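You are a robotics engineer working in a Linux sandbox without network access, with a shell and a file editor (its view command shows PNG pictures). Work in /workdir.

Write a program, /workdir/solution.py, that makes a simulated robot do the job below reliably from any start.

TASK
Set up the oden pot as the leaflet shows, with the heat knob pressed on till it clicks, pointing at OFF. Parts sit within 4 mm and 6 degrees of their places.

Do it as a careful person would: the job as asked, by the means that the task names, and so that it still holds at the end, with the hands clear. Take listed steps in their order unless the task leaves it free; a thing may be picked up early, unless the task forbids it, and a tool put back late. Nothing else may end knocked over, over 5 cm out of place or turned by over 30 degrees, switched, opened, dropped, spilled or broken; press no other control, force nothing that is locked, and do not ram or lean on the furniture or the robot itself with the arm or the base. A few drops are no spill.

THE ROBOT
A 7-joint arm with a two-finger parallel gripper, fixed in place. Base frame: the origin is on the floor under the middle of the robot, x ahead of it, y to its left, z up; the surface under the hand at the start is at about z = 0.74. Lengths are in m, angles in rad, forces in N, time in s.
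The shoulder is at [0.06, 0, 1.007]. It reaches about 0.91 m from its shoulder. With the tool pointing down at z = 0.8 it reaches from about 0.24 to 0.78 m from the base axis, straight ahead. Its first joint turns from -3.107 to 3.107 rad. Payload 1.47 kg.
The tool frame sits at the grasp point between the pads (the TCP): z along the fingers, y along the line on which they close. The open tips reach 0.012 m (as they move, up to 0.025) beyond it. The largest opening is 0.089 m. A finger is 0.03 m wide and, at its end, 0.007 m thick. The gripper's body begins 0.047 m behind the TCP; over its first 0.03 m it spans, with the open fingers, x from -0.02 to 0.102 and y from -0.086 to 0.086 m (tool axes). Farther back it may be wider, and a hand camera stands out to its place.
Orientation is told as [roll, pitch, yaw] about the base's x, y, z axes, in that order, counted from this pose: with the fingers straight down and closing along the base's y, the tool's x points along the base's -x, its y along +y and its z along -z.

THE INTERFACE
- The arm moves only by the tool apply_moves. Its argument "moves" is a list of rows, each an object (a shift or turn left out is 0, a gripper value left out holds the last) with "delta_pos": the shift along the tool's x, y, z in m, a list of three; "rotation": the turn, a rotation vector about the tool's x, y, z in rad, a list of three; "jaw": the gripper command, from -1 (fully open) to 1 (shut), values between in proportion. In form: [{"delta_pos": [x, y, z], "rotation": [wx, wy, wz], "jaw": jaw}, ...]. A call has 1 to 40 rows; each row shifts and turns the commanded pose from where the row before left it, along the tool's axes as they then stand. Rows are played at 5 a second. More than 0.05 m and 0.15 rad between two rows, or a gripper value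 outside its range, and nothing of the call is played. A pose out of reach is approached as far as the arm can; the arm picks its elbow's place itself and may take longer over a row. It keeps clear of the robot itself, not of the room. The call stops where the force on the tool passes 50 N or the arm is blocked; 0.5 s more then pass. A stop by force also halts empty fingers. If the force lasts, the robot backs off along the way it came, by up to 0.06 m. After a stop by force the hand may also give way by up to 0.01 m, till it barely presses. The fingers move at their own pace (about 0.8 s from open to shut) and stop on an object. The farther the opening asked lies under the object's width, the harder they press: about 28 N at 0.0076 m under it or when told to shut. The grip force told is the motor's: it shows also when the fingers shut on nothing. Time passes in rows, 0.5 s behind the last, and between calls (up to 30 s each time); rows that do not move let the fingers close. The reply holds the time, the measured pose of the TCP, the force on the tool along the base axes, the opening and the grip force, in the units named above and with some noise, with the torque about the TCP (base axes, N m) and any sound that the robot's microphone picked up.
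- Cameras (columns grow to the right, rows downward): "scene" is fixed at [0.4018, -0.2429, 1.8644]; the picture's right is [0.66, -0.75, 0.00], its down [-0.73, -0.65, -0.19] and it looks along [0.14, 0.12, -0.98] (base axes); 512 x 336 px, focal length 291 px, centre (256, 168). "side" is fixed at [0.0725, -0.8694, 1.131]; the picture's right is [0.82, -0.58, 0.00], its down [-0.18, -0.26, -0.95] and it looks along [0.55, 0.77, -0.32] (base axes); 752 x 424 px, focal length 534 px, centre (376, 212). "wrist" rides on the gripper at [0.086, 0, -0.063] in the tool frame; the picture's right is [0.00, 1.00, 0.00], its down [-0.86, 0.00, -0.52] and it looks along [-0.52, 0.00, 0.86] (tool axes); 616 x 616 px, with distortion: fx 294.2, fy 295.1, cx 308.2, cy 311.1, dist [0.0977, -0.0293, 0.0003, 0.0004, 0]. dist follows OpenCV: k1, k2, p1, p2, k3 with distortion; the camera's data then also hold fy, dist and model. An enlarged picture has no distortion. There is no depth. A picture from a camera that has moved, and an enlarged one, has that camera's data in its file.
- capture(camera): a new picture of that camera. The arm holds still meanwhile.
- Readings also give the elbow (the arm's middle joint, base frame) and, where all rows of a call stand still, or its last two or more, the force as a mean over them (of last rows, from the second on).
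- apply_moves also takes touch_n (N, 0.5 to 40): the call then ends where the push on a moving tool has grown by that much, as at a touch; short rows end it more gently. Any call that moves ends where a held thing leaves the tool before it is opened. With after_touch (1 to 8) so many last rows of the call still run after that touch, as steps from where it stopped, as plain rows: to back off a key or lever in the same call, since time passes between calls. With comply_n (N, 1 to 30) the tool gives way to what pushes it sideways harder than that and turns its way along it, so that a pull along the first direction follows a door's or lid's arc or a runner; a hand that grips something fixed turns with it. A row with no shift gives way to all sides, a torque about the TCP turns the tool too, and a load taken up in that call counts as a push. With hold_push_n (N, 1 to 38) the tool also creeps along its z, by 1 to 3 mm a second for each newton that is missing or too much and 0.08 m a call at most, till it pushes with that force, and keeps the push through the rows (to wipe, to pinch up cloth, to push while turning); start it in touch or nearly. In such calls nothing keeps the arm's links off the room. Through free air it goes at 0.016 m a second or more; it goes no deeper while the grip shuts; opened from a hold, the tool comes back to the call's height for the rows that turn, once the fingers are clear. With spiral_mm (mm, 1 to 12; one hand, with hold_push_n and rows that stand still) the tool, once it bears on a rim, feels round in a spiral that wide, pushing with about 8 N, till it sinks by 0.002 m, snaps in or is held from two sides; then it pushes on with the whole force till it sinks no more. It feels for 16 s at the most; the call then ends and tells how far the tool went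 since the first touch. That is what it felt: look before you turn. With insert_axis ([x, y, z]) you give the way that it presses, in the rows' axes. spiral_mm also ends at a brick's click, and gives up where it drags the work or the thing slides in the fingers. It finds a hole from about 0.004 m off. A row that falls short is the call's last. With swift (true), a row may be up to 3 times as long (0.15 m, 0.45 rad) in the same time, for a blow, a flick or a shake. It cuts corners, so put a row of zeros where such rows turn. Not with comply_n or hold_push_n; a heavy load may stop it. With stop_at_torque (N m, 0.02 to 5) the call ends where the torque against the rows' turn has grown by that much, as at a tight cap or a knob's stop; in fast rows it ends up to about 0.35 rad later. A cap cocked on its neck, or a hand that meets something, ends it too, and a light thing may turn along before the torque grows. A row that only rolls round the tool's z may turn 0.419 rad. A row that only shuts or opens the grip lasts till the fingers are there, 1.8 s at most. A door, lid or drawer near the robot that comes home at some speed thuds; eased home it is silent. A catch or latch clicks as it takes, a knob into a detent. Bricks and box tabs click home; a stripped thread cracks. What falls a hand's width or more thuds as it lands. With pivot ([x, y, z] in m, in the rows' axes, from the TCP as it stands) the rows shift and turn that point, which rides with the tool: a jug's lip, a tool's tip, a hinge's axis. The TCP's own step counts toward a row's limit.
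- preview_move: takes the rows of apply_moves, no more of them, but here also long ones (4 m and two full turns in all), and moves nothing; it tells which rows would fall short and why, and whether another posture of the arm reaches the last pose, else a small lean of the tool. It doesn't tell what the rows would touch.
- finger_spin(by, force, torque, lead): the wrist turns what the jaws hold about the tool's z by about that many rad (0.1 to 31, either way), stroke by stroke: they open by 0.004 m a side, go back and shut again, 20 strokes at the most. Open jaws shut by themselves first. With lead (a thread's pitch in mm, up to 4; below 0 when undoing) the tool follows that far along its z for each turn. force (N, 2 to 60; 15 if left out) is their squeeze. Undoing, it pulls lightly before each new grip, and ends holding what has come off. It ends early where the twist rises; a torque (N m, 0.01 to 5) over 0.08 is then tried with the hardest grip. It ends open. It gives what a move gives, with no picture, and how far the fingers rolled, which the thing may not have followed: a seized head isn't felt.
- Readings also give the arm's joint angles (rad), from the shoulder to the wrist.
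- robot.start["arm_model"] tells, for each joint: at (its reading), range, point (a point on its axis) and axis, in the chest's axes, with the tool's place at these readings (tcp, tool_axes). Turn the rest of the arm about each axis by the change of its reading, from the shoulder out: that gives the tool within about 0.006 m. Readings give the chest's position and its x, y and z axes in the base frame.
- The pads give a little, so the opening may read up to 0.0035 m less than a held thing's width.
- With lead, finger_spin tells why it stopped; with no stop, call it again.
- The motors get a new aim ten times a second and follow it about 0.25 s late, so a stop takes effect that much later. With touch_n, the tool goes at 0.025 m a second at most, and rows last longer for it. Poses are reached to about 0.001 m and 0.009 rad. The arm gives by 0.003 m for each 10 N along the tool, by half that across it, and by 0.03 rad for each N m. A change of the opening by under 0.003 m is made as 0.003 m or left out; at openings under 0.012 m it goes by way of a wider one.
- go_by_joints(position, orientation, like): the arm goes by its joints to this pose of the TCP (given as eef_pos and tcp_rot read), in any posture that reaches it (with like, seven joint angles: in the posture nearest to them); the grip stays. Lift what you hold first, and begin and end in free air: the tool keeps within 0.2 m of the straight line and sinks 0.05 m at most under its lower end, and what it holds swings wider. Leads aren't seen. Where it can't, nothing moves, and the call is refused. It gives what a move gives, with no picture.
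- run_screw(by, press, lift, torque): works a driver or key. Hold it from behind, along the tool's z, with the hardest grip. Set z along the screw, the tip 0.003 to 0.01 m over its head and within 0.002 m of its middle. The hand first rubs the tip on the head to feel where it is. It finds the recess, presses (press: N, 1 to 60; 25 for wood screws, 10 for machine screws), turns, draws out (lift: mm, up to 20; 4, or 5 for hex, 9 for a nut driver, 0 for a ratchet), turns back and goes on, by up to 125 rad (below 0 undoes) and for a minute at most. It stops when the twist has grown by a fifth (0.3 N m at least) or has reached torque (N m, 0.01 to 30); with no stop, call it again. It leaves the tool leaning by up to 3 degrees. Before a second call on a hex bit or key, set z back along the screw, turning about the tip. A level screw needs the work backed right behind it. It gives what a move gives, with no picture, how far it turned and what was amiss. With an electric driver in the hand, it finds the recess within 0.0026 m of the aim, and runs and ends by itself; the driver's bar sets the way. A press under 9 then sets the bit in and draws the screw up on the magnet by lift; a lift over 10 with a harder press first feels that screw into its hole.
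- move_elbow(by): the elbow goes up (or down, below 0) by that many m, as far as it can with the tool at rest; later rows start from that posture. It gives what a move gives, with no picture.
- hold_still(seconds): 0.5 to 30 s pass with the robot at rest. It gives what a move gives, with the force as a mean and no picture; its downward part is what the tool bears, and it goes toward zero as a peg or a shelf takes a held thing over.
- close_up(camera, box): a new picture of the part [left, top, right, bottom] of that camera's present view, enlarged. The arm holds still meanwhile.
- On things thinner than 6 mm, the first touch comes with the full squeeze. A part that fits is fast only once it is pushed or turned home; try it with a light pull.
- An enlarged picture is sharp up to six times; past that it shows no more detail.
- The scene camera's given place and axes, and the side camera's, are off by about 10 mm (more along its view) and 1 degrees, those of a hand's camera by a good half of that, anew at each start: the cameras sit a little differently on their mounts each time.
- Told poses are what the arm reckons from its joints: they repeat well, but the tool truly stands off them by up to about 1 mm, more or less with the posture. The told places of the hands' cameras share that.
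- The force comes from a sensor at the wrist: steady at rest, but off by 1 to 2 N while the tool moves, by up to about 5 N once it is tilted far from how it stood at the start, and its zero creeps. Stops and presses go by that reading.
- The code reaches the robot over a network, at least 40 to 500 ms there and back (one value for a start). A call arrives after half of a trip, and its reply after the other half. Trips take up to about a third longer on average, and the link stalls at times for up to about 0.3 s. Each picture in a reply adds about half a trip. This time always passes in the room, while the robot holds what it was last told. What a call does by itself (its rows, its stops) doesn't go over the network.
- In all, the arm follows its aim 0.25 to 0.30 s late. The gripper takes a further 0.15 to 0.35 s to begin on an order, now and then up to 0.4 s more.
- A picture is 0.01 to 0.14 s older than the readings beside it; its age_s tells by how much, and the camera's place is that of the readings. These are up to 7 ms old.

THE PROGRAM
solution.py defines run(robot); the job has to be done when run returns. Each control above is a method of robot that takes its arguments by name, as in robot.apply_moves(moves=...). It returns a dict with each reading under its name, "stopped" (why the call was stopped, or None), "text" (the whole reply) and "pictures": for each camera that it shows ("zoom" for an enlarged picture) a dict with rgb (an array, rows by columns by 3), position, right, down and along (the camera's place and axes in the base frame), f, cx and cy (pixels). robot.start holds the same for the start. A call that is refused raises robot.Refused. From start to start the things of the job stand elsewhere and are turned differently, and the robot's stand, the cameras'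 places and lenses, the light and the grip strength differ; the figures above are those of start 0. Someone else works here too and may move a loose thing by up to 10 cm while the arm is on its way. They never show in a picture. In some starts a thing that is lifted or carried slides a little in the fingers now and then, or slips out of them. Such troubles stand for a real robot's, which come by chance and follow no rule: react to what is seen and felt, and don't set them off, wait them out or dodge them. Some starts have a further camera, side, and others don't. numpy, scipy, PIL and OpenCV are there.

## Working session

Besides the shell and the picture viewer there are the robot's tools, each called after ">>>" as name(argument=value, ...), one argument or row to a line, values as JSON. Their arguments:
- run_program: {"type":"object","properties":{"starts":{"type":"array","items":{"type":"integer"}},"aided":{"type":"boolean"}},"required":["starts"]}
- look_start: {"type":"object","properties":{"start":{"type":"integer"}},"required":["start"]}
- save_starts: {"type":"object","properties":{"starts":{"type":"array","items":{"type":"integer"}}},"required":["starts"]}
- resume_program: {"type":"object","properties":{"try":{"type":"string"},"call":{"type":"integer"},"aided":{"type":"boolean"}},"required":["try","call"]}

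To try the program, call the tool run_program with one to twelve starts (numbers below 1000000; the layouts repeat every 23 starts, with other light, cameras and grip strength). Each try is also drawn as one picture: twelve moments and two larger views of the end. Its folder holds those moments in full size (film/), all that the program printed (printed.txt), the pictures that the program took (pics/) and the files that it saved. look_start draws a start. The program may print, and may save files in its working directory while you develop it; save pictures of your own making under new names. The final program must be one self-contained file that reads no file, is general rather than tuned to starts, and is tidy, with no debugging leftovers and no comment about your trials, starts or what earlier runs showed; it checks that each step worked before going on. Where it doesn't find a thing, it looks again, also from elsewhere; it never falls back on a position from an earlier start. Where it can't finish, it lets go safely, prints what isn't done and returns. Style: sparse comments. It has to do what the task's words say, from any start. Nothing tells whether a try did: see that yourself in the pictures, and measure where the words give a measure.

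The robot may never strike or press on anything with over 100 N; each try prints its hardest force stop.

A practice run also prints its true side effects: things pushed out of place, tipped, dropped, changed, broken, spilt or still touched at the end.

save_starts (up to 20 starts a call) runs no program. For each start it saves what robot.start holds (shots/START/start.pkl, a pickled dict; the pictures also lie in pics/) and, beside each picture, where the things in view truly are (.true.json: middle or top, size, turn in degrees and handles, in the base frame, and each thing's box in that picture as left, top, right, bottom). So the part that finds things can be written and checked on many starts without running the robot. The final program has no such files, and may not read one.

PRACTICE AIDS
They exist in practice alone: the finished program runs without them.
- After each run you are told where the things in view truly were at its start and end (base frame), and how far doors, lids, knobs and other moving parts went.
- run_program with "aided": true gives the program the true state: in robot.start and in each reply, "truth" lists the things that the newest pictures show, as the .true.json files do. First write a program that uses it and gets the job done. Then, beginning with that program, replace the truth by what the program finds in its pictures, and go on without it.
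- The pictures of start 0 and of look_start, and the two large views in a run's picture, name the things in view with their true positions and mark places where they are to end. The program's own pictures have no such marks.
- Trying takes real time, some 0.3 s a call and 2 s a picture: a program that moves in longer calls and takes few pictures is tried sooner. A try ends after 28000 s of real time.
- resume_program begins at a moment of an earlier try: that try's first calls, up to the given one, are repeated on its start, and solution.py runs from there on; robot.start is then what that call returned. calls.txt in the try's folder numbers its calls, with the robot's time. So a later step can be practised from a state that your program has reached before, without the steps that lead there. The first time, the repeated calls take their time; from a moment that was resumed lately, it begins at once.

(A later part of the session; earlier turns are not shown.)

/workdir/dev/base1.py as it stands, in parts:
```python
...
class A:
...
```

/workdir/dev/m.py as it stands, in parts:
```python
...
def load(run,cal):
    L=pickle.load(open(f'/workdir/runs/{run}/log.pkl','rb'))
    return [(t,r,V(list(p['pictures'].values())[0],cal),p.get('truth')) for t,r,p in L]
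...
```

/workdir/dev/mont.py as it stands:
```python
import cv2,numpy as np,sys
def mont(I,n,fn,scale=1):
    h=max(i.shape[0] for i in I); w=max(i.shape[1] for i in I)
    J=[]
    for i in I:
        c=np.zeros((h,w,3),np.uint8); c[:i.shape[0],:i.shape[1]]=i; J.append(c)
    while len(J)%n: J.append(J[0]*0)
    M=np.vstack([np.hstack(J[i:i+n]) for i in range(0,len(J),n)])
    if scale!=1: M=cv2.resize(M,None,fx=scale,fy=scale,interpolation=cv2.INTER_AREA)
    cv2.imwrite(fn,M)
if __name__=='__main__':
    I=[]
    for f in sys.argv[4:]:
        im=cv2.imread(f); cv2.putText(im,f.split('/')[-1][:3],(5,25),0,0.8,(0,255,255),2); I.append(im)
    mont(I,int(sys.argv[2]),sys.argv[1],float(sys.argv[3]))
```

```bash
cd /workdir; grep -E '^===|>>|TRUTH|no ik|refused|stopped' runs/008_start14/printed.txt | sed 's/the commanded pose now lies.*got//; s/tcp_rot[^|]*|//' | cut -c1-330
```

```text
===== heat knob
   >> eef_pos: [0.5626, -0.3261, 0.7691] |  force: [-0.1, -0.1, -0.1] | mean force: [-0.11, -0.07, -0.05] | ft_torque: [0.02, -0.02, -0.01] | width: 0.034 | finger_force: 28.0
   >> eef_pos: [0.563, -0.3267, 0.7989] |  force: [-0.1, 0.2, 0.1] | mean force: [-0.16, 0.14, 0.02] | ft_torque: [-0.03, -0.03, 0.0] | width: 0.034 | finger_force: 28.2
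   >> eef_pos: [0.3478, 0.1125, 0.8797] |  force: [0.1, 0.0, 0.0] | mean force: [0.18, -0.01, 0.06] | ft_torque: [0.01, 0.02, 0.0] | width: 0.034 | finger_force: 27.9
   TRUTH [([0.347, 0.111, 0.861], -178.0, 0)]
go [-0.2 -0.1  5.3] [-0.     0.002 -0.   ] stopped in row 5: the force on the tool changed by as much as was asked;  [0.368, -0.33, 0.005, 2.777, 0.009, 0.698, -1.237] [-0.2, 0.0, 0.4] 0.034 26.6
   >> eef_pos: [0.3472, 0.1129, 0.8404] |  force: [-0.2, 0.0, 0.4] | ft_torque: [0.02, 0.02, 0.01] | width: 0.034 | finger_force: 27.9 | stopped in row 5: the force on the tool changed by as much as was asked; 
   >> eef_pos: [0.3472, 0.1118, 0.8404] |  force: [-0.3, -0.1, 0.1] | mean force: [-2.59, 0.43, 8.66] | ft_torque: [0.0, 0.02, 0.0] | width: 0.034 | finger_force: 28.3 | the tool went since the first touch: [-0.0002, -0.0012, -0.0002] | stopped in row 5: it sank and bears again, or is held from two sides; the commanded pose is n
   TRUTH [([0.347, 0.111, 0.822], -178.0, 0)]
===== inner pan
   >> eef_pos: [0.3416, 0.3324, 0.8142] |  force: [-1.1, -0.5, 0.4] | mean force: [-0.72, -0.32, 0.52] | ft_torque: [0.0, 0.0, 0.01] | width: 0.003 | finger_force: 25.7
   >> eef_pos: [0.341, 0.3334, 0.8441] |  force: [-0.1, 0.0, -4.4] | mean force: [-0.05, 0.07, -4.43] | ft_torque: [-0.13, 0.29, 0.0] | width: 0.0033 | finger_force: 25.9
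   >> eef_pos: [0.502, -0.007, 0.9139] |  force: [0.1, -0.2, -3.9] | mean force: [0.08, -0.11, -3.8] | ft_torque: [-0.3, -0.01, -0.01] | width: 0.0033 | finger_force: 25.5
   TRUTH [([0.498, 0.071, 0.873], -178.0, 1)]
   >> eef_pos: [0.5033, -0.0064, 0.8385] |  force: [1.3, -0.8, 1.2] | ft_torque: [-0.11, 0.03, 0.01] | width: 0.003 | finger_force: 25.9
   TRUTH [([0.499, 0.073, 0.799], -178.0, 0)]
===== long divider
   >> eef_pos: [0.6549, 0.315, 0.8043] |  force: [0.0, 0.0, 0.3] | mean force: [-0.02, -0.11, 0.24] | ft_torque: [0.01, -0.02, 0.0] | width: 0.003 | finger_force: 25.3
   >> eef_pos: [0.6547, 0.3149, 0.834] |  force: [-0.1, -0.2, -1.1] | mean force: [-0.15, -0.24, -1.14] | ft_torque: [0.03, -0.02, 0.01] | width: 0.003 | finger_force: 24.8
   >> eef_pos: [0.4992, 0.0718, 0.9118] |  force: [0.2, 0.2, -0.8] | mean force: [0.19, 0.18, -0.86] | ft_torque: [-0.03, 0.03, -0.01] | width: 0.003 | finger_force: 25.4
   TRUTH [([0.499, 0.072, 0.886], 2.0, 0)]
go [ 0.  -0.1  4.3] [ 0.002 -0.002  0.002] stopped in row 15: the force on the tool changed by as much as was asked;  [0.147, 0.148, 0.014, 2.323, -0.002, 0.672, 0.129] [-0.3, 0.2, 0.8] 0.003 100.1
   >> eef_pos: [0.4988, 0.071, 0.8221] |  force: [-0.3, 0.2, 0.8] | ft_torque: [-0.04, 0.17, -0.01] | width: 0.003 | finger_force: 25.5 | stopped in row 15: the force on the tool changed by as much as was asked; 
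   TRUTH [([0.499, 0.071, 0.796], 2.0, 0)]
===== short divider
   >> eef_pos: [0.5803, 0.3041, 0.8045] |  force: [0.0, 0.6, -0.1] | mean force: [-0.12, 0.53, -0.11] | ft_torque: [-0.12, -0.02, 0.0] | width: 0.003 | finger_force: 25.0
   >> eef_pos: [0.5808, 0.3041, 0.8345] |  force: [0.2, 0.1, -0.5] | mean force: [0.21, 0.05, -0.56] | ft_torque: [-0.02, 0.03, -0.01] | width: 0.003 | finger_force: 25.3
   >> eef_pos: [0.5345, 0.0504, 0.9123] |  force: [0.3, 0.2, -0.7] | mean force: [0.23, 0.17, -0.58] | ft_torque: [-0.05, 0.04, 0.0] | width: 0.003 | finger_force: 25.1
   TRUTH [([0.534, 0.072, 0.886], -88.0, 0), ([0.619, 0.321, 0.778], -98.0, 0)]
go [0.7 0.1 4.5] [-0.     0.002 -0.003] stopped in row 15: the force on the tool changed by as much as was asked;  [0.126, 0.241, -0.021, 2.192, 0.009, 0.71, 1.642] [-0.1, 0.4, 0.1] 0.003 133.3
   >> eef_pos: [0.5354, 0.0507, 0.8225] |  force: [-0.1, 0.4, 0.1] | ft_torque: [-0.08, 0.0, 0.01] | width: 0.003 | finger_force: 25.2 | stopped in row 15: the force on the tool changed by as much as was asked; 
   TRUTH [([0.535, 0.072, 0.796], -88.0, 0), ([0.619, 0.321, 0.778], -98.0, 0)]
===== short divider
   >> eef_pos: [0.6162, 0.2986, 0.8045] |  force: [0.2, 0.4, 0.0] | mean force: [0.14, 0.33, -0.02] | ft_torque: [-0.06, 0.03, 0.01] | width: 0.003 | finger_force: 25.0
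   >> eef_pos: [0.6159, 0.2987, 0.8343] |  force: [0.1, -0.1, -0.6] | mean force: [0.09, -0.17, -0.55] | ft_torque: [-0.01, 0.02, 0.0] | width: 0.003 | finger_force: 24.9
   >> eef_pos: [0.4628, 0.0495, 0.9122] |  force: [-0.1, 0.4, -0.7] | mean force: [-0.04, 0.26, -0.69] | ft_torque: [-0.07, -0.01, 0.01] | width: 0.003 | finger_force: 24.9
   TRUTH [([0.535, 0.072, 0.796], -88.0, 0), ([0.462, 0.072, 0.886], -89.0, 1)]
go [ 0.4 -0.5  4.5] [-0.003 -0.004 -0.   ] stopped in row 15: the force on the tool changed by as much as was asked;  [0.119, 0.038, 0.003, 2.464, -0.009, 0.639, 1.669] [0.1, -0.1, 0.3] 0.003 164.0
   >> eef_pos: [0.4635, 0.0485, 0.8225] |  force: [0.1, -0.1, 0.3] | ft_torque: [0.07, 0.01, 0.01] | width: 0.003 | finger_force: 24.9 | stopped in row 15: the force on the tool changed by as much as was asked; 
   TRUTH [([0.535, 0.072, 0.796], -88.0, 0), ([0.463, 0.071, 0.796], -88.0, 0)]
===== tofu basket
   >> eef_pos: [0.4471, -0.3429, 0.8002] |  force: [0.3, 0.1, 0.1] | mean force: [0.18, 0.06, -0.01] | ft_torque: [0.0, 0.07, 0.01] | width: 0.0041 | finger_force: 26.0
   >> eef_pos: [0.4471, -0.3429, 0.8303] |  force: [0.0, -0.1, -0.9] | mean force: [0.04, -0.12, -1.03] | ft_torque: [0.03, 0.01, -0.01] | width: 0.0041 | finger_force: 26.2
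   >> eef_pos: [0.4229, 0.1096, 0.9178] |  force: [0.3, 0.0, -0.7] | mean force: [0.34, -0.01, -0.65] | ft_torque: [0.0, 0.05, 0.0] | width: 0.0041 | finger_force: 25.9
   TRUTH [([0.424, 0.11, 0.886], -178.0, 0)]
go [1.  1.2 4.4] [-0.     0.001 -0.003] stopped in row 15: the force on the tool changed by as much as was asked;  [0.264, -0.054, 0.028, 2.552, 0.003, 0.641, 0.264] [0.2, 0.1, 0.4] 0.0041 195.9
   >> eef_pos: [0.4247, 0.1099, 0.8281] |  force: [0.2, 0.1, 0.4] | ft_torque: [-0.01, 0.0, 0.0] | width: 0.0041 | finger_force: 25.7 | stopped in row 15: the force on the tool changed by as much as was asked; 
   TRUTH [([0.425, 0.109, 0.796], -178.0, 0)]
===== pierced lid
   >> eef_pos: [0.445, -0.17, 0.7819] |  force: [-0.5, 0.3, 0.1] | mean force: [-0.14, 0.15, 0.24] | ft_torque: [-0.01, -0.1, 0.02] | width: 0.0118 | finger_force: 27.7
   >> eef_pos: [0.4452, -0.1699, 0.8123] |  force: [0.2, 0.2, -1.2] | mean force: [0.16, 0.29, -1.2] | ft_torque: [-0.04, 0.04, 0.0] | width: 0.0118 | finger_force: 28.3
   >> eef_pos: [0.5539, 0.0734, 0.9117] |  force: [0.1, 0.5, -1.2] | mean force: [0.2, 0.51, -1.2] | ft_torque: [-0.08, 0.03, 0.0] | width: 0.0118 | finger_force: 28.1
   TRUTH [([0.555, 0.074, 0.888], -178.0, 0)]
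go [1.  0.5 2.8] [0.006 0.002 0.007] stopped in row 5: the force on the tool changed by as much as was asked;  [0.094, 0.218, 0.056, 2.061, -0.01, 0.866, 0.12] [0.1, 0.2, 0.3] 0.0118 225.0
   >> eef_pos: [0.555, 0.0741, 0.8707] |  force: [0.1, 0.2, 0.3] | ft_torque: [-0.1, -0.05, 0.0] | width: 0.0118 | finger_force: 27.8 | stopped in row 5: the force on the tool changed by as much as was asked; 
   TRUTH [([0.555, 0.074, 0.847], -178.0, 0)]
===== plain lid
   >> eef_pos: [0.7313, -0.1926, 0.7823] |  force: [0.5, 0.1, -0.1] | mean force: [0.21, 0.19, 0.01] | ft_torque: [-0.08, -0.02, 0.0] | width: 0.0118 | finger_force: 28.1
   >> eef_pos: [0.731, -0.1928, 0.8121] |  force: [-0.1, 0.3, -1.3] | mean force: [-0.05, 0.28, -1.31] | ft_torque: [-0.04, 0.0, 0.0] | width: 0.0118 | finger_force: 27.5
   >> eef_pos: [0.4422, 0.071, 0.9125] |  force: [-0.1, 0.1, -1.2] | mean force: [-0.02, 0.08, -1.22] | ft_torque: [-0.01, 0.01, 0.01] | width: 0.0118 | finger_force: 27.7
   TRUTH [([0.443, 0.071, 0.888], 2.0, 0)]
go [ 0.2 -0.3  2.9] [-0.002 -0.    -0.   ] stopped in row 5: the force on the tool changed by as much as was asked;  [0.11, -0.127, 0.072, 2.478, 0.01, 0.791, 0.138] [-0.2, 0.3, 0.0] 0.0118 253.4
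   >> eef_pos: [0.442, 0.07, 0.8712] |  force: [-0.2, 0.3, 0.0] | ft_torque: [0.02, -0.08, -0.01] | width: 0.0118 | finger_force: 28.7 | stopped in row 5: the force on the tool changed by as much as was asked; 
   TRUTH [([0.443, 0.07, 0.847], 2.0, 0)]
```

```bash
cd /workdir; grep -n -i -E 'click|sound|thud' runs/008_start14/printed.txt | cut -c1-600; grep 'first touch' runs/008_start14/printed.txt | cut -c200-; cd dev; python3 - <<'E'
from m import *
cal=pickle.load(open('cal14.pkl','rb')); L=load('008_start14',cal)
print([(i,l[0]) for i,l in enumerate(L) if 'over' in l[0]])
ids=[i for i,l in enumerate(L) if l[0].endswith('over')]
ids=[ids[0],ids[0]+1,ids[0]+2]+ids[1:4]+ids[5:]+[7+1,14+1,len(L)-1]
mont([L[i][2].rgb[:,:,::-1].copy() for i in ids],4,'../pics/a.png',.75)
E
```

```text
| the tool went since the first touch: [-0.0002, -0.0012, -0.0002] | stopped in row 5: it sank and bears again, or is held from two sides; the commanded pose is now the measured one
[(0, 'heat knob hover'), (3, 'heat knob over'), (4, 'heat knob overz'), (7, 'inner pan hover'), (10, 'inner pan over'), (11, 'inner pan overz'), (14, 'long divider hover'), (17, 'long divider over'), (18, 'long divider overz'), (21, 'short divider hover'), (24, 'short divider over'), (25, 'short divider overz'), (28, 'short divider hover'), (31, 'short divider over'), (32, 'short divider overz'), (35, 'tofu basket hover'), (38, 'tofu basket over'), (39, 'tofu basket overz'), (42, 'pierced lid hover'), (45, 'pierced lid over'), (46, 'pierced lid overz'), (49, 'plain lid hover'), (52, 'plain lid over'), (53, 'plain lid overz')]
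```

View /workdir/pics/a.png

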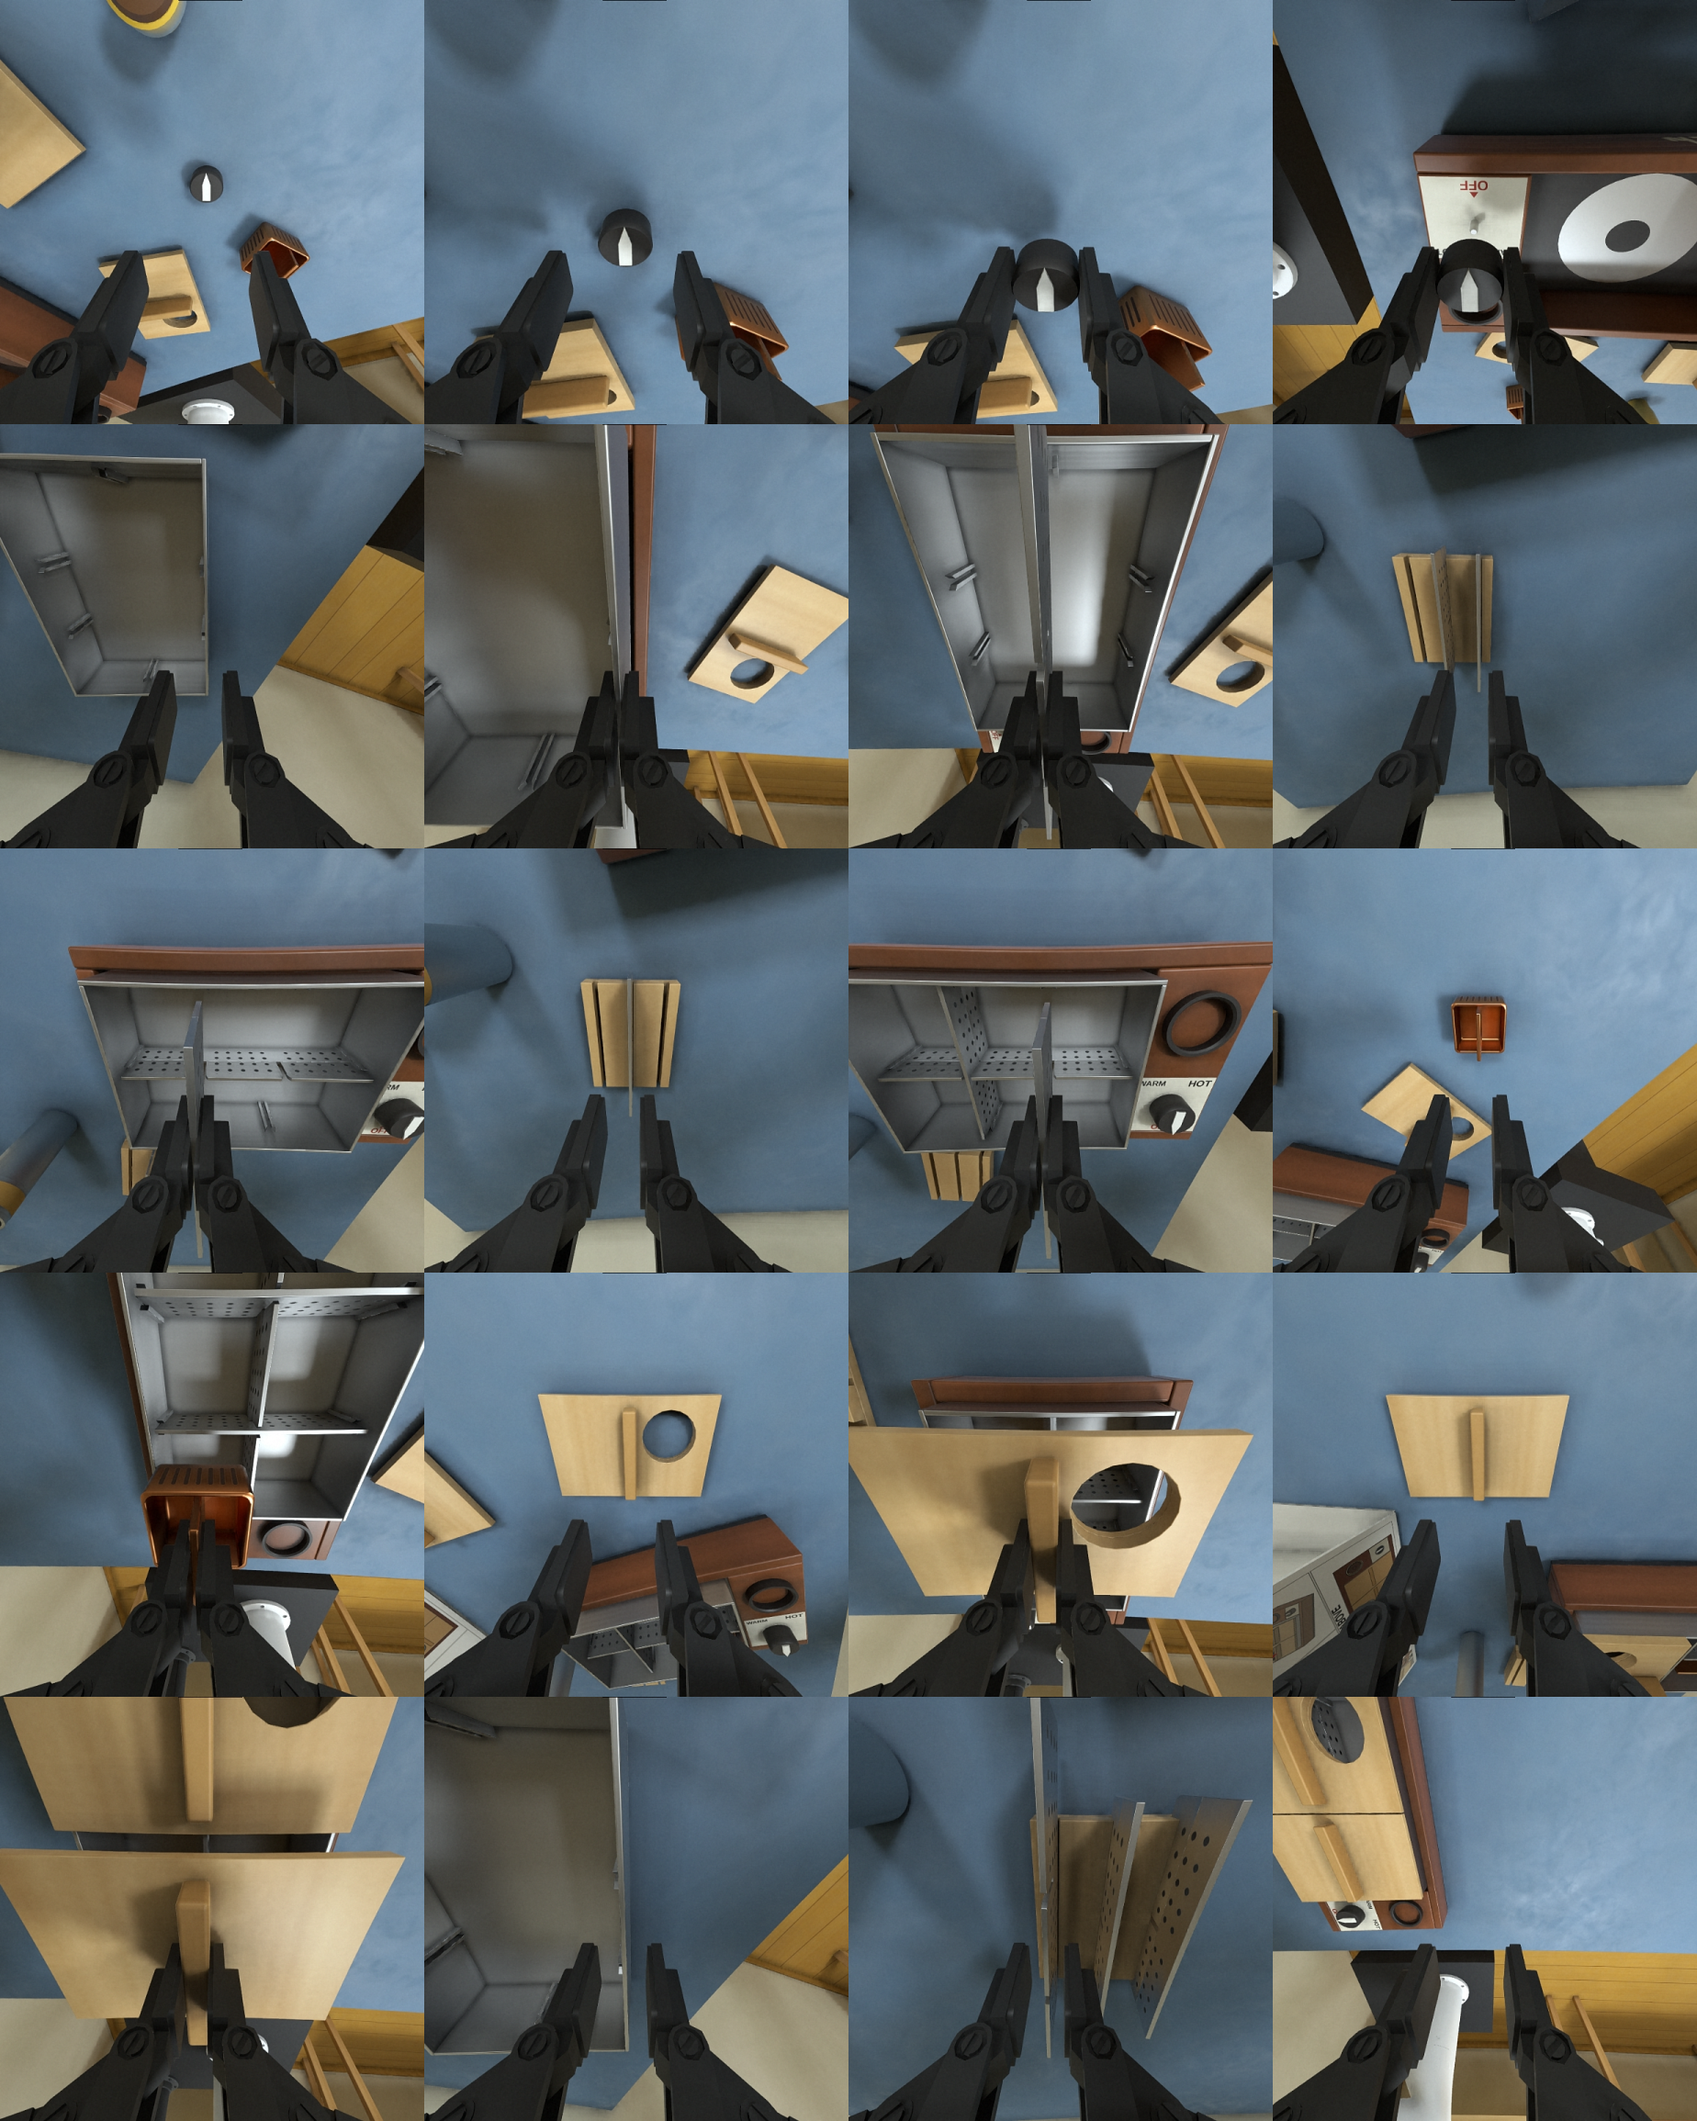

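```bash
cd /workdir; sed -n 14,26p runs/008_start14/calls.txt; cat dev/base1.py > solution.py; cat >> solution.py <<'E'
def run(robot):
    a=A(robot); Z=np.array([0,0,1.])
    def show(r): print('   >>',' | '.join(l for l in r['text'].split('\n') if not l.startswith(('chest','joint','elbow','tcp_rot','ft_t'))))
    def truth(n):
        r=robot.capture(camera='wrist'); print('   TRUTH',[t for t in r['truth'] if t['name']==n])
    show(robot.start)
    for i in range(9):
        r=robot.apply_moves(moves=[{'delta_pos':[0,0,.0015]},{},{},{}]); show(r)
        if r['stopped']: break
    print(r.keys())
    truth('heat knob')
    r=robot.apply_moves(moves=[{'delta_pos':[0,0,-.002]}]*4+[{},{},{}]); show(r)
    truth('heat knob')
E
```

```text
14 21.4 s apply_moves
15 22.6 s hold_still
16 22.8 s capture
17 23.0 s close_up
18 23.4 s capture
19 24.8 s apply_moves
20 26.6 s apply_moves
21 34.2 s apply_moves
22 34.5 s capture
23 36.4 s apply_moves
24 37.8 s apply_moves
25 38.0 s capture
26 38.2 s capture
```

>>> resume_program(
  try="008_start14",
  call=20,
  aided=true,
)

```text
start 14: the program ran to its end; ended at 43 s after 12 calls; force stops 0; side effects: oden knob is still touched; picture: runs/009_start14/film.png
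truly, at the start (base frame, m): oden heater middle [0.467, 0.07, 0.781], turned -178.0 degrees; inner pan middle [0.413, 0.362, 0.775], turned 112.0 degrees; long divider middle [0.655, 0.315, 0.778], turned -98.0 degrees; short divider middle [0.584, 0.326, 0.778], turned -98.0 degrees; short divider middle [0.619, 0.32, 0.778], turned -98.0 degrees; tofu basket middle [0.448, -0.344, 0.768], turned 117.0 degrees; pierced lid middle [0.444, -0.17, 0.758], turned 69.0 degrees; plain lid middle [0.731, -0.194, 0.758], turned -90.0 degrees; sake warmer middle [0.75, 0.218, 0.802], turned -98.0 degrees; mustard pot middle [0.69, -0.37, 0.767], turned 140.0 degrees; heat knob middle [0.561, -0.326, 0.75], turned 57.0 degrees; divider stand middle [0.617, 0.321, 0.752], turned -98.0 degrees
truly, at the end (base frame, m): oden heater middle [0.467, 0.07, 0.781], turned -178.0 degrees; inner pan middle [0.413, 0.362, 0.775], turned 112.0 degrees; long divider middle [0.655, 0.315, 0.778], turned -98.0 degrees; short divider middle [0.584, 0.326, 0.778], turned -98.0 degrees; short divider middle [0.619, 0.32, 0.778], turned -98.0 degrees; tofu basket middle [0.448, -0.344, 0.768], turned 117.0 degrees; pierced lid middle [0.444, -0.17, 0.758], turned 69.0 degrees; plain lid middle [0.731, -0.194, 0.758], turned -90.0 degrees; sake warmer middle [0.75, 0.218, 0.802], turned -98.0 degrees; mustard pot middle [0.69, -0.37, 0.767], turned 140.0 degrees; heat knob middle [0.347, 0.112, 0.822], turned -179.0 degrees; divider stand middle [0.617, 0.321, 0.752], turned -98.0 degrees
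   >> t: 26.6 | eef_pos: [0.3474, 0.1129, 0.8405] | force: [-0.2, 0.0, 0.4] | width: 0.034 | finger_force: 28.0 | stopped in row 5: the force on the tool changed by as much as was asked; the commanded pose now lies on the row's line, as far along as the tool got
   >> t: 28.1 | eef_pos: [0.3475, 0.1129, 0.8404] | force: [-6.0, -0.2, 7.0] | mean force: [-5.74, -0.09, 6.29] | width: 0.034 | finger_force: 28.1
   >> t: 29.7 | eef_pos: [0.3475, 0.1129, 0.8404] | force: [-7.2, -0.7, 9.4] | mean force: [-7.12, -0.61, 9.38] | width: 0.034 | finger_force: 27.7
   >> t: 31.2 | eef_pos: [0.3475, 0.1129, 0.8404] | force: [-8.2, -1.1, 11.9] | mean force: [-8.22, -1.0, 11.82] | width: 0.034 | finger_force: 28.7
   >> t: 32.7 | eef_pos: [0.3475, 0.1129, 0.8403] | force: [-10.4, -1.9, 16.8] | mean force: [-10.44, -1.91, 16.79] | width: 0.034 | finger_force: 27.8
   >> t: 34.2 | eef_pos: [0.3475, 0.1129, 0.8403] | force: [-11.6, -2.2, 19.2] | mean force: [-11.57, -2.32, 19.3] | width: 0.034 | finger_force: 27.9
   >> t: 35.8 | eef_pos: [0.3476, 0.1129, 0.84] | force: [-13.5, -3.0, 23.8] | mean force: [-13.32, -3.05, 23.88] | width: 0.034 | finger_force: 28.3
   >> t: 37.3 | eef_pos: [0.3475, 0.1131, 0.8387] | force: [-13.6, -2.7, 24.2] | mean force: [-13.56, -2.74, 24.25] | width: 0.034 | finger_force: 28.1
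   >> t: 38.9 | eef_pos: [0.3474, 0.1134, 0.8378] | force: [-13.7, -2.9, 24.7] | mean force: [-13.8, -2.92, 24.8] | width: 0.034 | finger_force: 28.3
   >> t: 40.4 | eef_pos: [0.3473, 0.1134, 0.836] | force: [-14.0, -2.8, 25.6] | mean force: [-13.93, -2.73, 25.56] | width: 0.034 | finger_force: 28.3
dict_keys(['stopped', 'text', 't', 'eef_pos', 'tcp_rot', 'force', 'mean force', 'ft_torque', 'width', 'finger_force', 'joint angles', 'elbow', "joints allow a turn about the tool's z of", 'chest position', 'chest axes', 'truth', 'pictures'])
   TRUTH [{'name': 'heat knob', 'centre': [0.347, 0.112, 0.822], 'size': [0.034, 0.034, 0.02], 'yaw': -179.0, 'tilt': 0, 'foot_top_z': [0.811, 0.832]}]
   >> t: 42.8 | eef_pos: [0.3472, 0.1134, 0.8362] | force: [-2.9, 1.9, 4.1] | mean force: [-3.08, 1.81, 4.46] | width: 0.034 | finger_force: 27.2
   TRUTH [{'name': 'heat knob', 'centre': [0.347, 0.112, 0.822], 'size': [0.034, 0.034, 0.02], 'yaw': -179.0, 'tilt': 0, 'foot_top_z': [0.811, 0.832]}]
```

```bash
cd /workdir; cut -c1-420 runs/009*/printed.txt
```

```text
   >> t: 26.6 | eef_pos: [0.3474, 0.1129, 0.8405] | force: [-0.2, 0.0, 0.4] | width: 0.034 | finger_force: 28.0 | stopped in row 5: the force on the tool changed by as much as was asked; the commanded pose now lies on the row's line, as far along as the tool got
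   >> t: 28.1 | eef_pos: [0.3475, 0.1129, 0.8404] | force: [-6.0, -0.2, 7.0] | mean force: [-5.74, -0.09, 6.29] | width: 0.034 | finger_force: 28.1
   >> t: 29.7 | eef_pos: [0.3475, 0.1129, 0.8404] | force: [-7.2, -0.7, 9.4] | mean force: [-7.12, -0.61, 9.38] | width: 0.034 | finger_force: 27.7
   >> t: 31.2 | eef_pos: [0.3475, 0.1129, 0.8404] | force: [-8.2, -1.1, 11.9] | mean force: [-8.22, -1.0, 11.82] | width: 0.034 | finger_force: 28.7
   >> t: 32.7 | eef_pos: [0.3475, 0.1129, 0.8403] | force: [-10.4, -1.9, 16.8] | mean force: [-10.44, -1.91, 16.79] | width: 0.034 | finger_force: 27.8
   >> t: 34.2 | eef_pos: [0.3475, 0.1129, 0.8403] | force: [-11.6, -2.2, 19.2] | mean force: [-11.57, -2.32, 19.3] | width: 0.034 | finger_force: 27.9
   >> t: 35.8 | eef_pos: [0.3476, 0.1129, 0.84] | force: [-13.5, -3.0, 23.8] | mean force: [-13.32, -3.05, 23.88] | width: 0.034 | finger_force: 28.3
   >> t: 37.3 | eef_pos: [0.3475, 0.1131, 0.8387] | force: [-13.6, -2.7, 24.2] | mean force: [-13.56, -2.74, 24.25] | width: 0.034 | finger_force: 28.1
   >> t: 38.9 | eef_pos: [0.3474, 0.1134, 0.8378] | force: [-13.7, -2.9, 24.7] | mean force: [-13.8, -2.92, 24.8] | width: 0.034 | finger_force: 28.3
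   >> t: 40.4 | eef_pos: [0.3473, 0.1134, 0.836] | force: [-14.0, -2.8, 25.6] | mean force: [-13.93, -2.73, 25.56] | width: 0.034 | finger_force: 28.3
dict_keys(['stopped', 'text', 't', 'eef_pos', 'tcp_rot', 'force', 'mean force', 'ft_torque', 'width', 'finger_force', 'joint angles', 'elbow', "joints allow a turn about the tool's z of", 'chest position', 'chest axes', 'truth', 'pictures'])
   TRUTH [{'name': 'heat knob', 'centre': [0.347, 0.112, 0.822], 'size': [0.034, 0.034, 0.02], 'yaw': -179.0, 'tilt': 0, 'foot_top_z': [0.811, 0.832]}]
   >> t: 42.8 | eef_pos: [0.3472, 0.1134, 0.8362] | force: [-2.9, 1.9, 4.1] | mean force: [-3.08, 1.81, 4.46] | width: 0.034 | finger_force: 27.2
   TRUTH [{'name': 'heat knob', 'centre': [0.347, 0.112, 0.822], 'size': [0.034, 0.034, 0.02], 'yaw': -179.0, 'tilt': 0, 'foot_top_z': [0.811, 0.832]}]
```

```bash
cd /workdir; ls; ls dev runs; cat dev/base1.py; cat solution.py
```

```text
dev
pics
runs
shots
solution.py
start0
dev:
base0.py
base1.py
cal14.pkl
cal2_14.pkl
cal_005_start21.pkl
cal_006_start14.pkl
m.py
m2.py
m3.py
m4.py
m_heater.py
m_parts.py
mont.py

runs:
003_start0
004_start0
005_start21
006_start14
007_start14
008_start14
009_start14
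import numpy as np, pickle, time
from scipy.spatial.transform import Rotation as Rot
np.set_printoptions(precision=4,suppress=True,linewidth=170)
R0=np.diag([-1.,1,-1])
def rv(v): return Rot.from_rotvec(v).as_matrix()
def Rz(a): return rv([0,0,a])
def pose_of(r): return np.array(r['eef_pos'],float), Rot.from_euler('xyz',r['tcp_rot']).as_matrix()@R0
JP=np.array([[.06,0,0],[.06,0,0],[.06,0,.293],[.1125,0,.293],[.035,0,.6356],[.035,0,.6356],[-.041,0,.7326]])+[0,0,1.007]
JA=np.array([[0,0,1.],[0,1,0]]*3+[[0,0,1]])
T0=np.array([-.041,0,.8824+1.007]); TR0=np.diag([-1.,-1,1])
def fk(q,jac=False):
    R=np.eye(3);t=np.zeros(3);P=[];A=[]
    for i in range(7):
        P.append(R@JP[i]+t);A.append(R@JA[i]); R=R@rv(JA[i]*q[i]); t=P[-1]-R@JP[i]
    p=R@T0+t
    if jac:
        P=np.array(P);A=np.array(A); return p,R@TR0,np.vstack([np.cross(A,p-P).T,A.T])
    return p,R@TR0
def ik(p,R):
    az=np.arctan2(p[1],p[0]-.06); q=np.array([az,.3,0,1.4,0,1.4,0])
    R1=fk(q)[1]; M=R1.T@R; q[6]=np.arctan2(M[1,0]-M[0,1],M[0,0]+M[1,1])
    for it in range(80):
        pp,RR,J=fk(q,True); e=np.r_[p-pp,Rot.from_matrix(R@RR.T).as_rotvec()]
        if np.abs(e).max()<1e-5: return q
        J[:,2]=0; d=J.T@np.linalg.solve(J@J.T+1e-5*np.eye(6),e); q+=d*min(1,.3/np.abs(d).max()); q[3]=max(q[3],.42)
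    return None
def tool(head,tilt=0,az=0):
    return rv(np.array([np.sin(az),-np.cos(az),0])*tilt)@Rz(head+np.pi)@R0
class A:
    def __init__(s,robot):
        s.r=robot; s.last=robot.start; s.p,s.R=pose_of(robot.start); s.log=[]
    def rows(s,p,R,step=0.045,ang=0.14,jaw=None):
        w=Rot.from_matrix(s.R.T@R).as_rotvec()
        n=int(max(1,np.ceil(np.linalg.norm(p-s.p)/step),np.ceil(np.linalg.norm(w)/ang)))
        out=[];Rc=s.R
        for i in range(n):
            d={'delta_pos':(Rc.T@(p-s.p)/n).tolist(),'rotation':(w/n).tolist()}
            if jaw is not None: d['jaw']=jaw
            out.append(d);Rc=Rc@rv(w/n)
        return out
    def rep(s,tag,r,p,R):
        s.last=r; s.p,s.R=pose_of(r)
        print(tag,np.round((s.p-p)*1000,1),np.round(Rot.from_matrix(s.R@R.T).as_rotvec(),3),r['stopped'],r['joint angles'],r['force'],r['width'],r['t'])
    def go(s,p,R,jaw=None,step=0.045,**k):
        p=np.array(p,float)
        rows=s.rows(p,R,jaw=jaw,step=step)
        for i in range(0,len(rows),40):
            r=s.r.apply_moves(moves=rows[i:i+40],**k)
        s.rep('go',r,p,R)
        return r
    def goj(s,p,R):
        p=np.array(p,float); q=ik(p,R)
        if q is None: print('no ik',p); return None
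        try: r=s.r.go_by_joints(position=p.tolist(),orientation=Rot.from_matrix(R@R0).as_euler('xyz').tolist(),like=q.tolist())
        except s.r.Refused as e: print('refused',e,q); return None
        s.rep('goj',r,p,R); 
        if np.abs(q-r['joint angles']).max()>0.05: print('   wanted',q)
        return r
    def jaw(s,j):
        r=s.r.apply_moves(moves=[{'jaw':j},{},{}]); s.rep('jaw %.2f'%j,r,s.p,s.R); return r
    def snap(s,tag,zooms=()):
        r=s.r.capture(camera='wrist'); s.log.append((tag,s.last_small(),r))
        for b in zooms:
            z=s.r.close_up(camera='wrist',box=[int(x) for x in b]); s.log.append((tag+'z',s.last_small(),z))
        return r
    def last_small(s): return {k:v for k,v in s.last.items() if k!='pictures'}
    def save(s): pickle.dump(s.log,open('log.pkl','wb'))
import numpy as np, pickle, time
from scipy.spatial.transform import Rotation as Rot
np.set_printoptions(precision=4,suppress=True,linewidth=170)
R0=np.diag([-1.,1,-1])
def rv(v): return Rot.from_rotvec(v).as_matrix()
def Rz(a): return rv([0,0,a])
def pose_of(r): return np.array(r['eef_pos'],float), Rot.from_euler('xyz',r['tcp_rot']).as_matrix()@R0
JP=np.array([[.06,0,0],[.06,0,0],[.06,0,.293],[.1125,0,.293],[.035,0,.6356],[.035,0,.6356],[-.041,0,.7326]])+[0,0,1.007]
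JA=np.array([[0,0,1.],[0,1,0]]*3+[[0,0,1]])
T0=np.array([-.041,0,.8824+1.007]); TR0=np.diag([-1.,-1,1])
def fk(q,jac=False):
    R=np.eye(3);t=np.zeros(3);P=[];A=[]
    for i in range(7):
        P.append(R@JP[i]+t);A.append(R@JA[i]); R=R@rv(JA[i]*q[i]); t=P[-1]-R@JP[i]
    p=R@T0+t
    if jac:
        P=np.array(P);A=np.array(A); return p,R@TR0,np.vstack([np.cross(A,p-P).T,A.T])
    return p,R@TR0
def ik(p,R):
    az=np.arctan2(p[1],p[0]-.06); q=np.array([az,.3,0,1.4,0,1.4,0])
    R1=fk(q)[1]; M=R1.T@R; q[6]=np.arctan2(M[1,0]-M[0,1],M[0,0]+M[1,1])
    for it in range(80):
        pp,RR,J=fk(q,True); e=np.r_[p-pp,Rot.from_matrix(R@RR.T).as_rotvec()]
        if np.abs(e).max()<1e-5: return q
        J[:,2]=0; d=J.T@np.linalg.solve(J@J.T+1e-5*np.eye(6),e); q+=d*min(1,.3/np.abs(d).max()); q[3]=max(q[3],.42)
    return None
def tool(head,tilt=0,az=0):
    return rv(np.array([np.sin(az),-np.cos(az),0])*tilt)@Rz(head+np.pi)@R0
class A:
    def __init__(s,robot):
        s.r=robot; s.last=robot.start; s.p,s.R=pose_of(robot.start); s.log=[]
    def rows(s,p,R,step=0.045,ang=0.14,jaw=None):
        w=Rot.from_matrix(s.R.T@R).as_rotvec()
        n=int(max(1,np.ceil(np.linalg.norm(p-s.p)/step),np.ceil(np.linalg.norm(w)/ang)))
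        out=[];Rc=s.R
        for i in range(n):
            d={'delta_pos':(Rc.T@(p-s.p)/n).tolist(),'rotation':(w/n).tolist()}
            if jaw is not None: d['jaw']=jaw
            out.append(d);Rc=Rc@rv(w/n)
        return out
    def rep(s,tag,r,p,R):
        s.last=r; s.p,s.R=pose_of(r)
        print(tag,np.round((s.p-p)*1000,1),np.round(Rot.from_matrix(s.R@R.T).as_rotvec(),3),r['stopped'],r['joint angles'],r['force'],r['width'],r['t'])
    def go(s,p,R,jaw=None,step=0.045,**k):
        p=np.array(p,float)
        rows=s.rows(p,R,jaw=jaw,step=step)
        for i in range(0,len(rows),40):
            r=s.r.apply_moves(moves=rows[i:i+40],**k)
        s.rep('go',r,p,R)
        return r
    def goj(s,p,R):
        p=np.array(p,float); q=ik(p,R)
        if q is None: print('no ik',p); return None
        try: r=s.r.go_by_joints(position=p.tolist(),orientation=Rot.from_matrix(R@R0).as_euler('xyz').tolist(),like=q.tolist())
        except s.r.Refused as e: print('refused',e,q); return None
        s.rep('goj',r,p,R); 
        if np.abs(q-r['joint angles']).max()>0.05: print('   wanted',q)
        return r
    def jaw(s,j):
        r=s.r.apply_moves(moves=[{'jaw':j},{},{}]); s.rep('jaw %.2f'%j,r,s.p,s.R); return r
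    def snap(s,tag,zooms=()):
        r=s.r.capture(camera='wrist'); s.log.append((tag,s.last_small(),r))
        for b in zooms:
            z=s.r.close_up(camera='wrist',box=[int(x) for x in b]); s.log.append((tag+'z',s.last_small(),z))
        return r
    def last_small(s): return {k:v for k,v in s.last.items() if k!='pictures'}
    def save(s): pickle.dump(s.log,open('log.pkl','wb'))
def run(robot):
    a=A(robot); Z=np.array([0,0,1.])
    def show(r): print('   >>',' | '.join(l for l in r['text'].split('\n') if not l.startswith(('chest','joint','elbow','tcp_rot','ft_t'))))
    def truth(n):
        r=robot.capture(camera='wrist'); print('   TRUTH',[t for t in r['truth'] if t['name']==n])
    show(robot.start)
    for i in range(9):
        r=robot.apply_moves(moves=[{'delta_pos':[0,0,.0015]},{},{},{}]); show(r)
        if r['stopped']: break
    print(r.keys())
    truth('heat knob')
    r=robot.apply_moves(moves=[{'delta_pos':[0,0,-.002]}]*4+[{},{},{}]); show(r)
    truth('heat knob')
```

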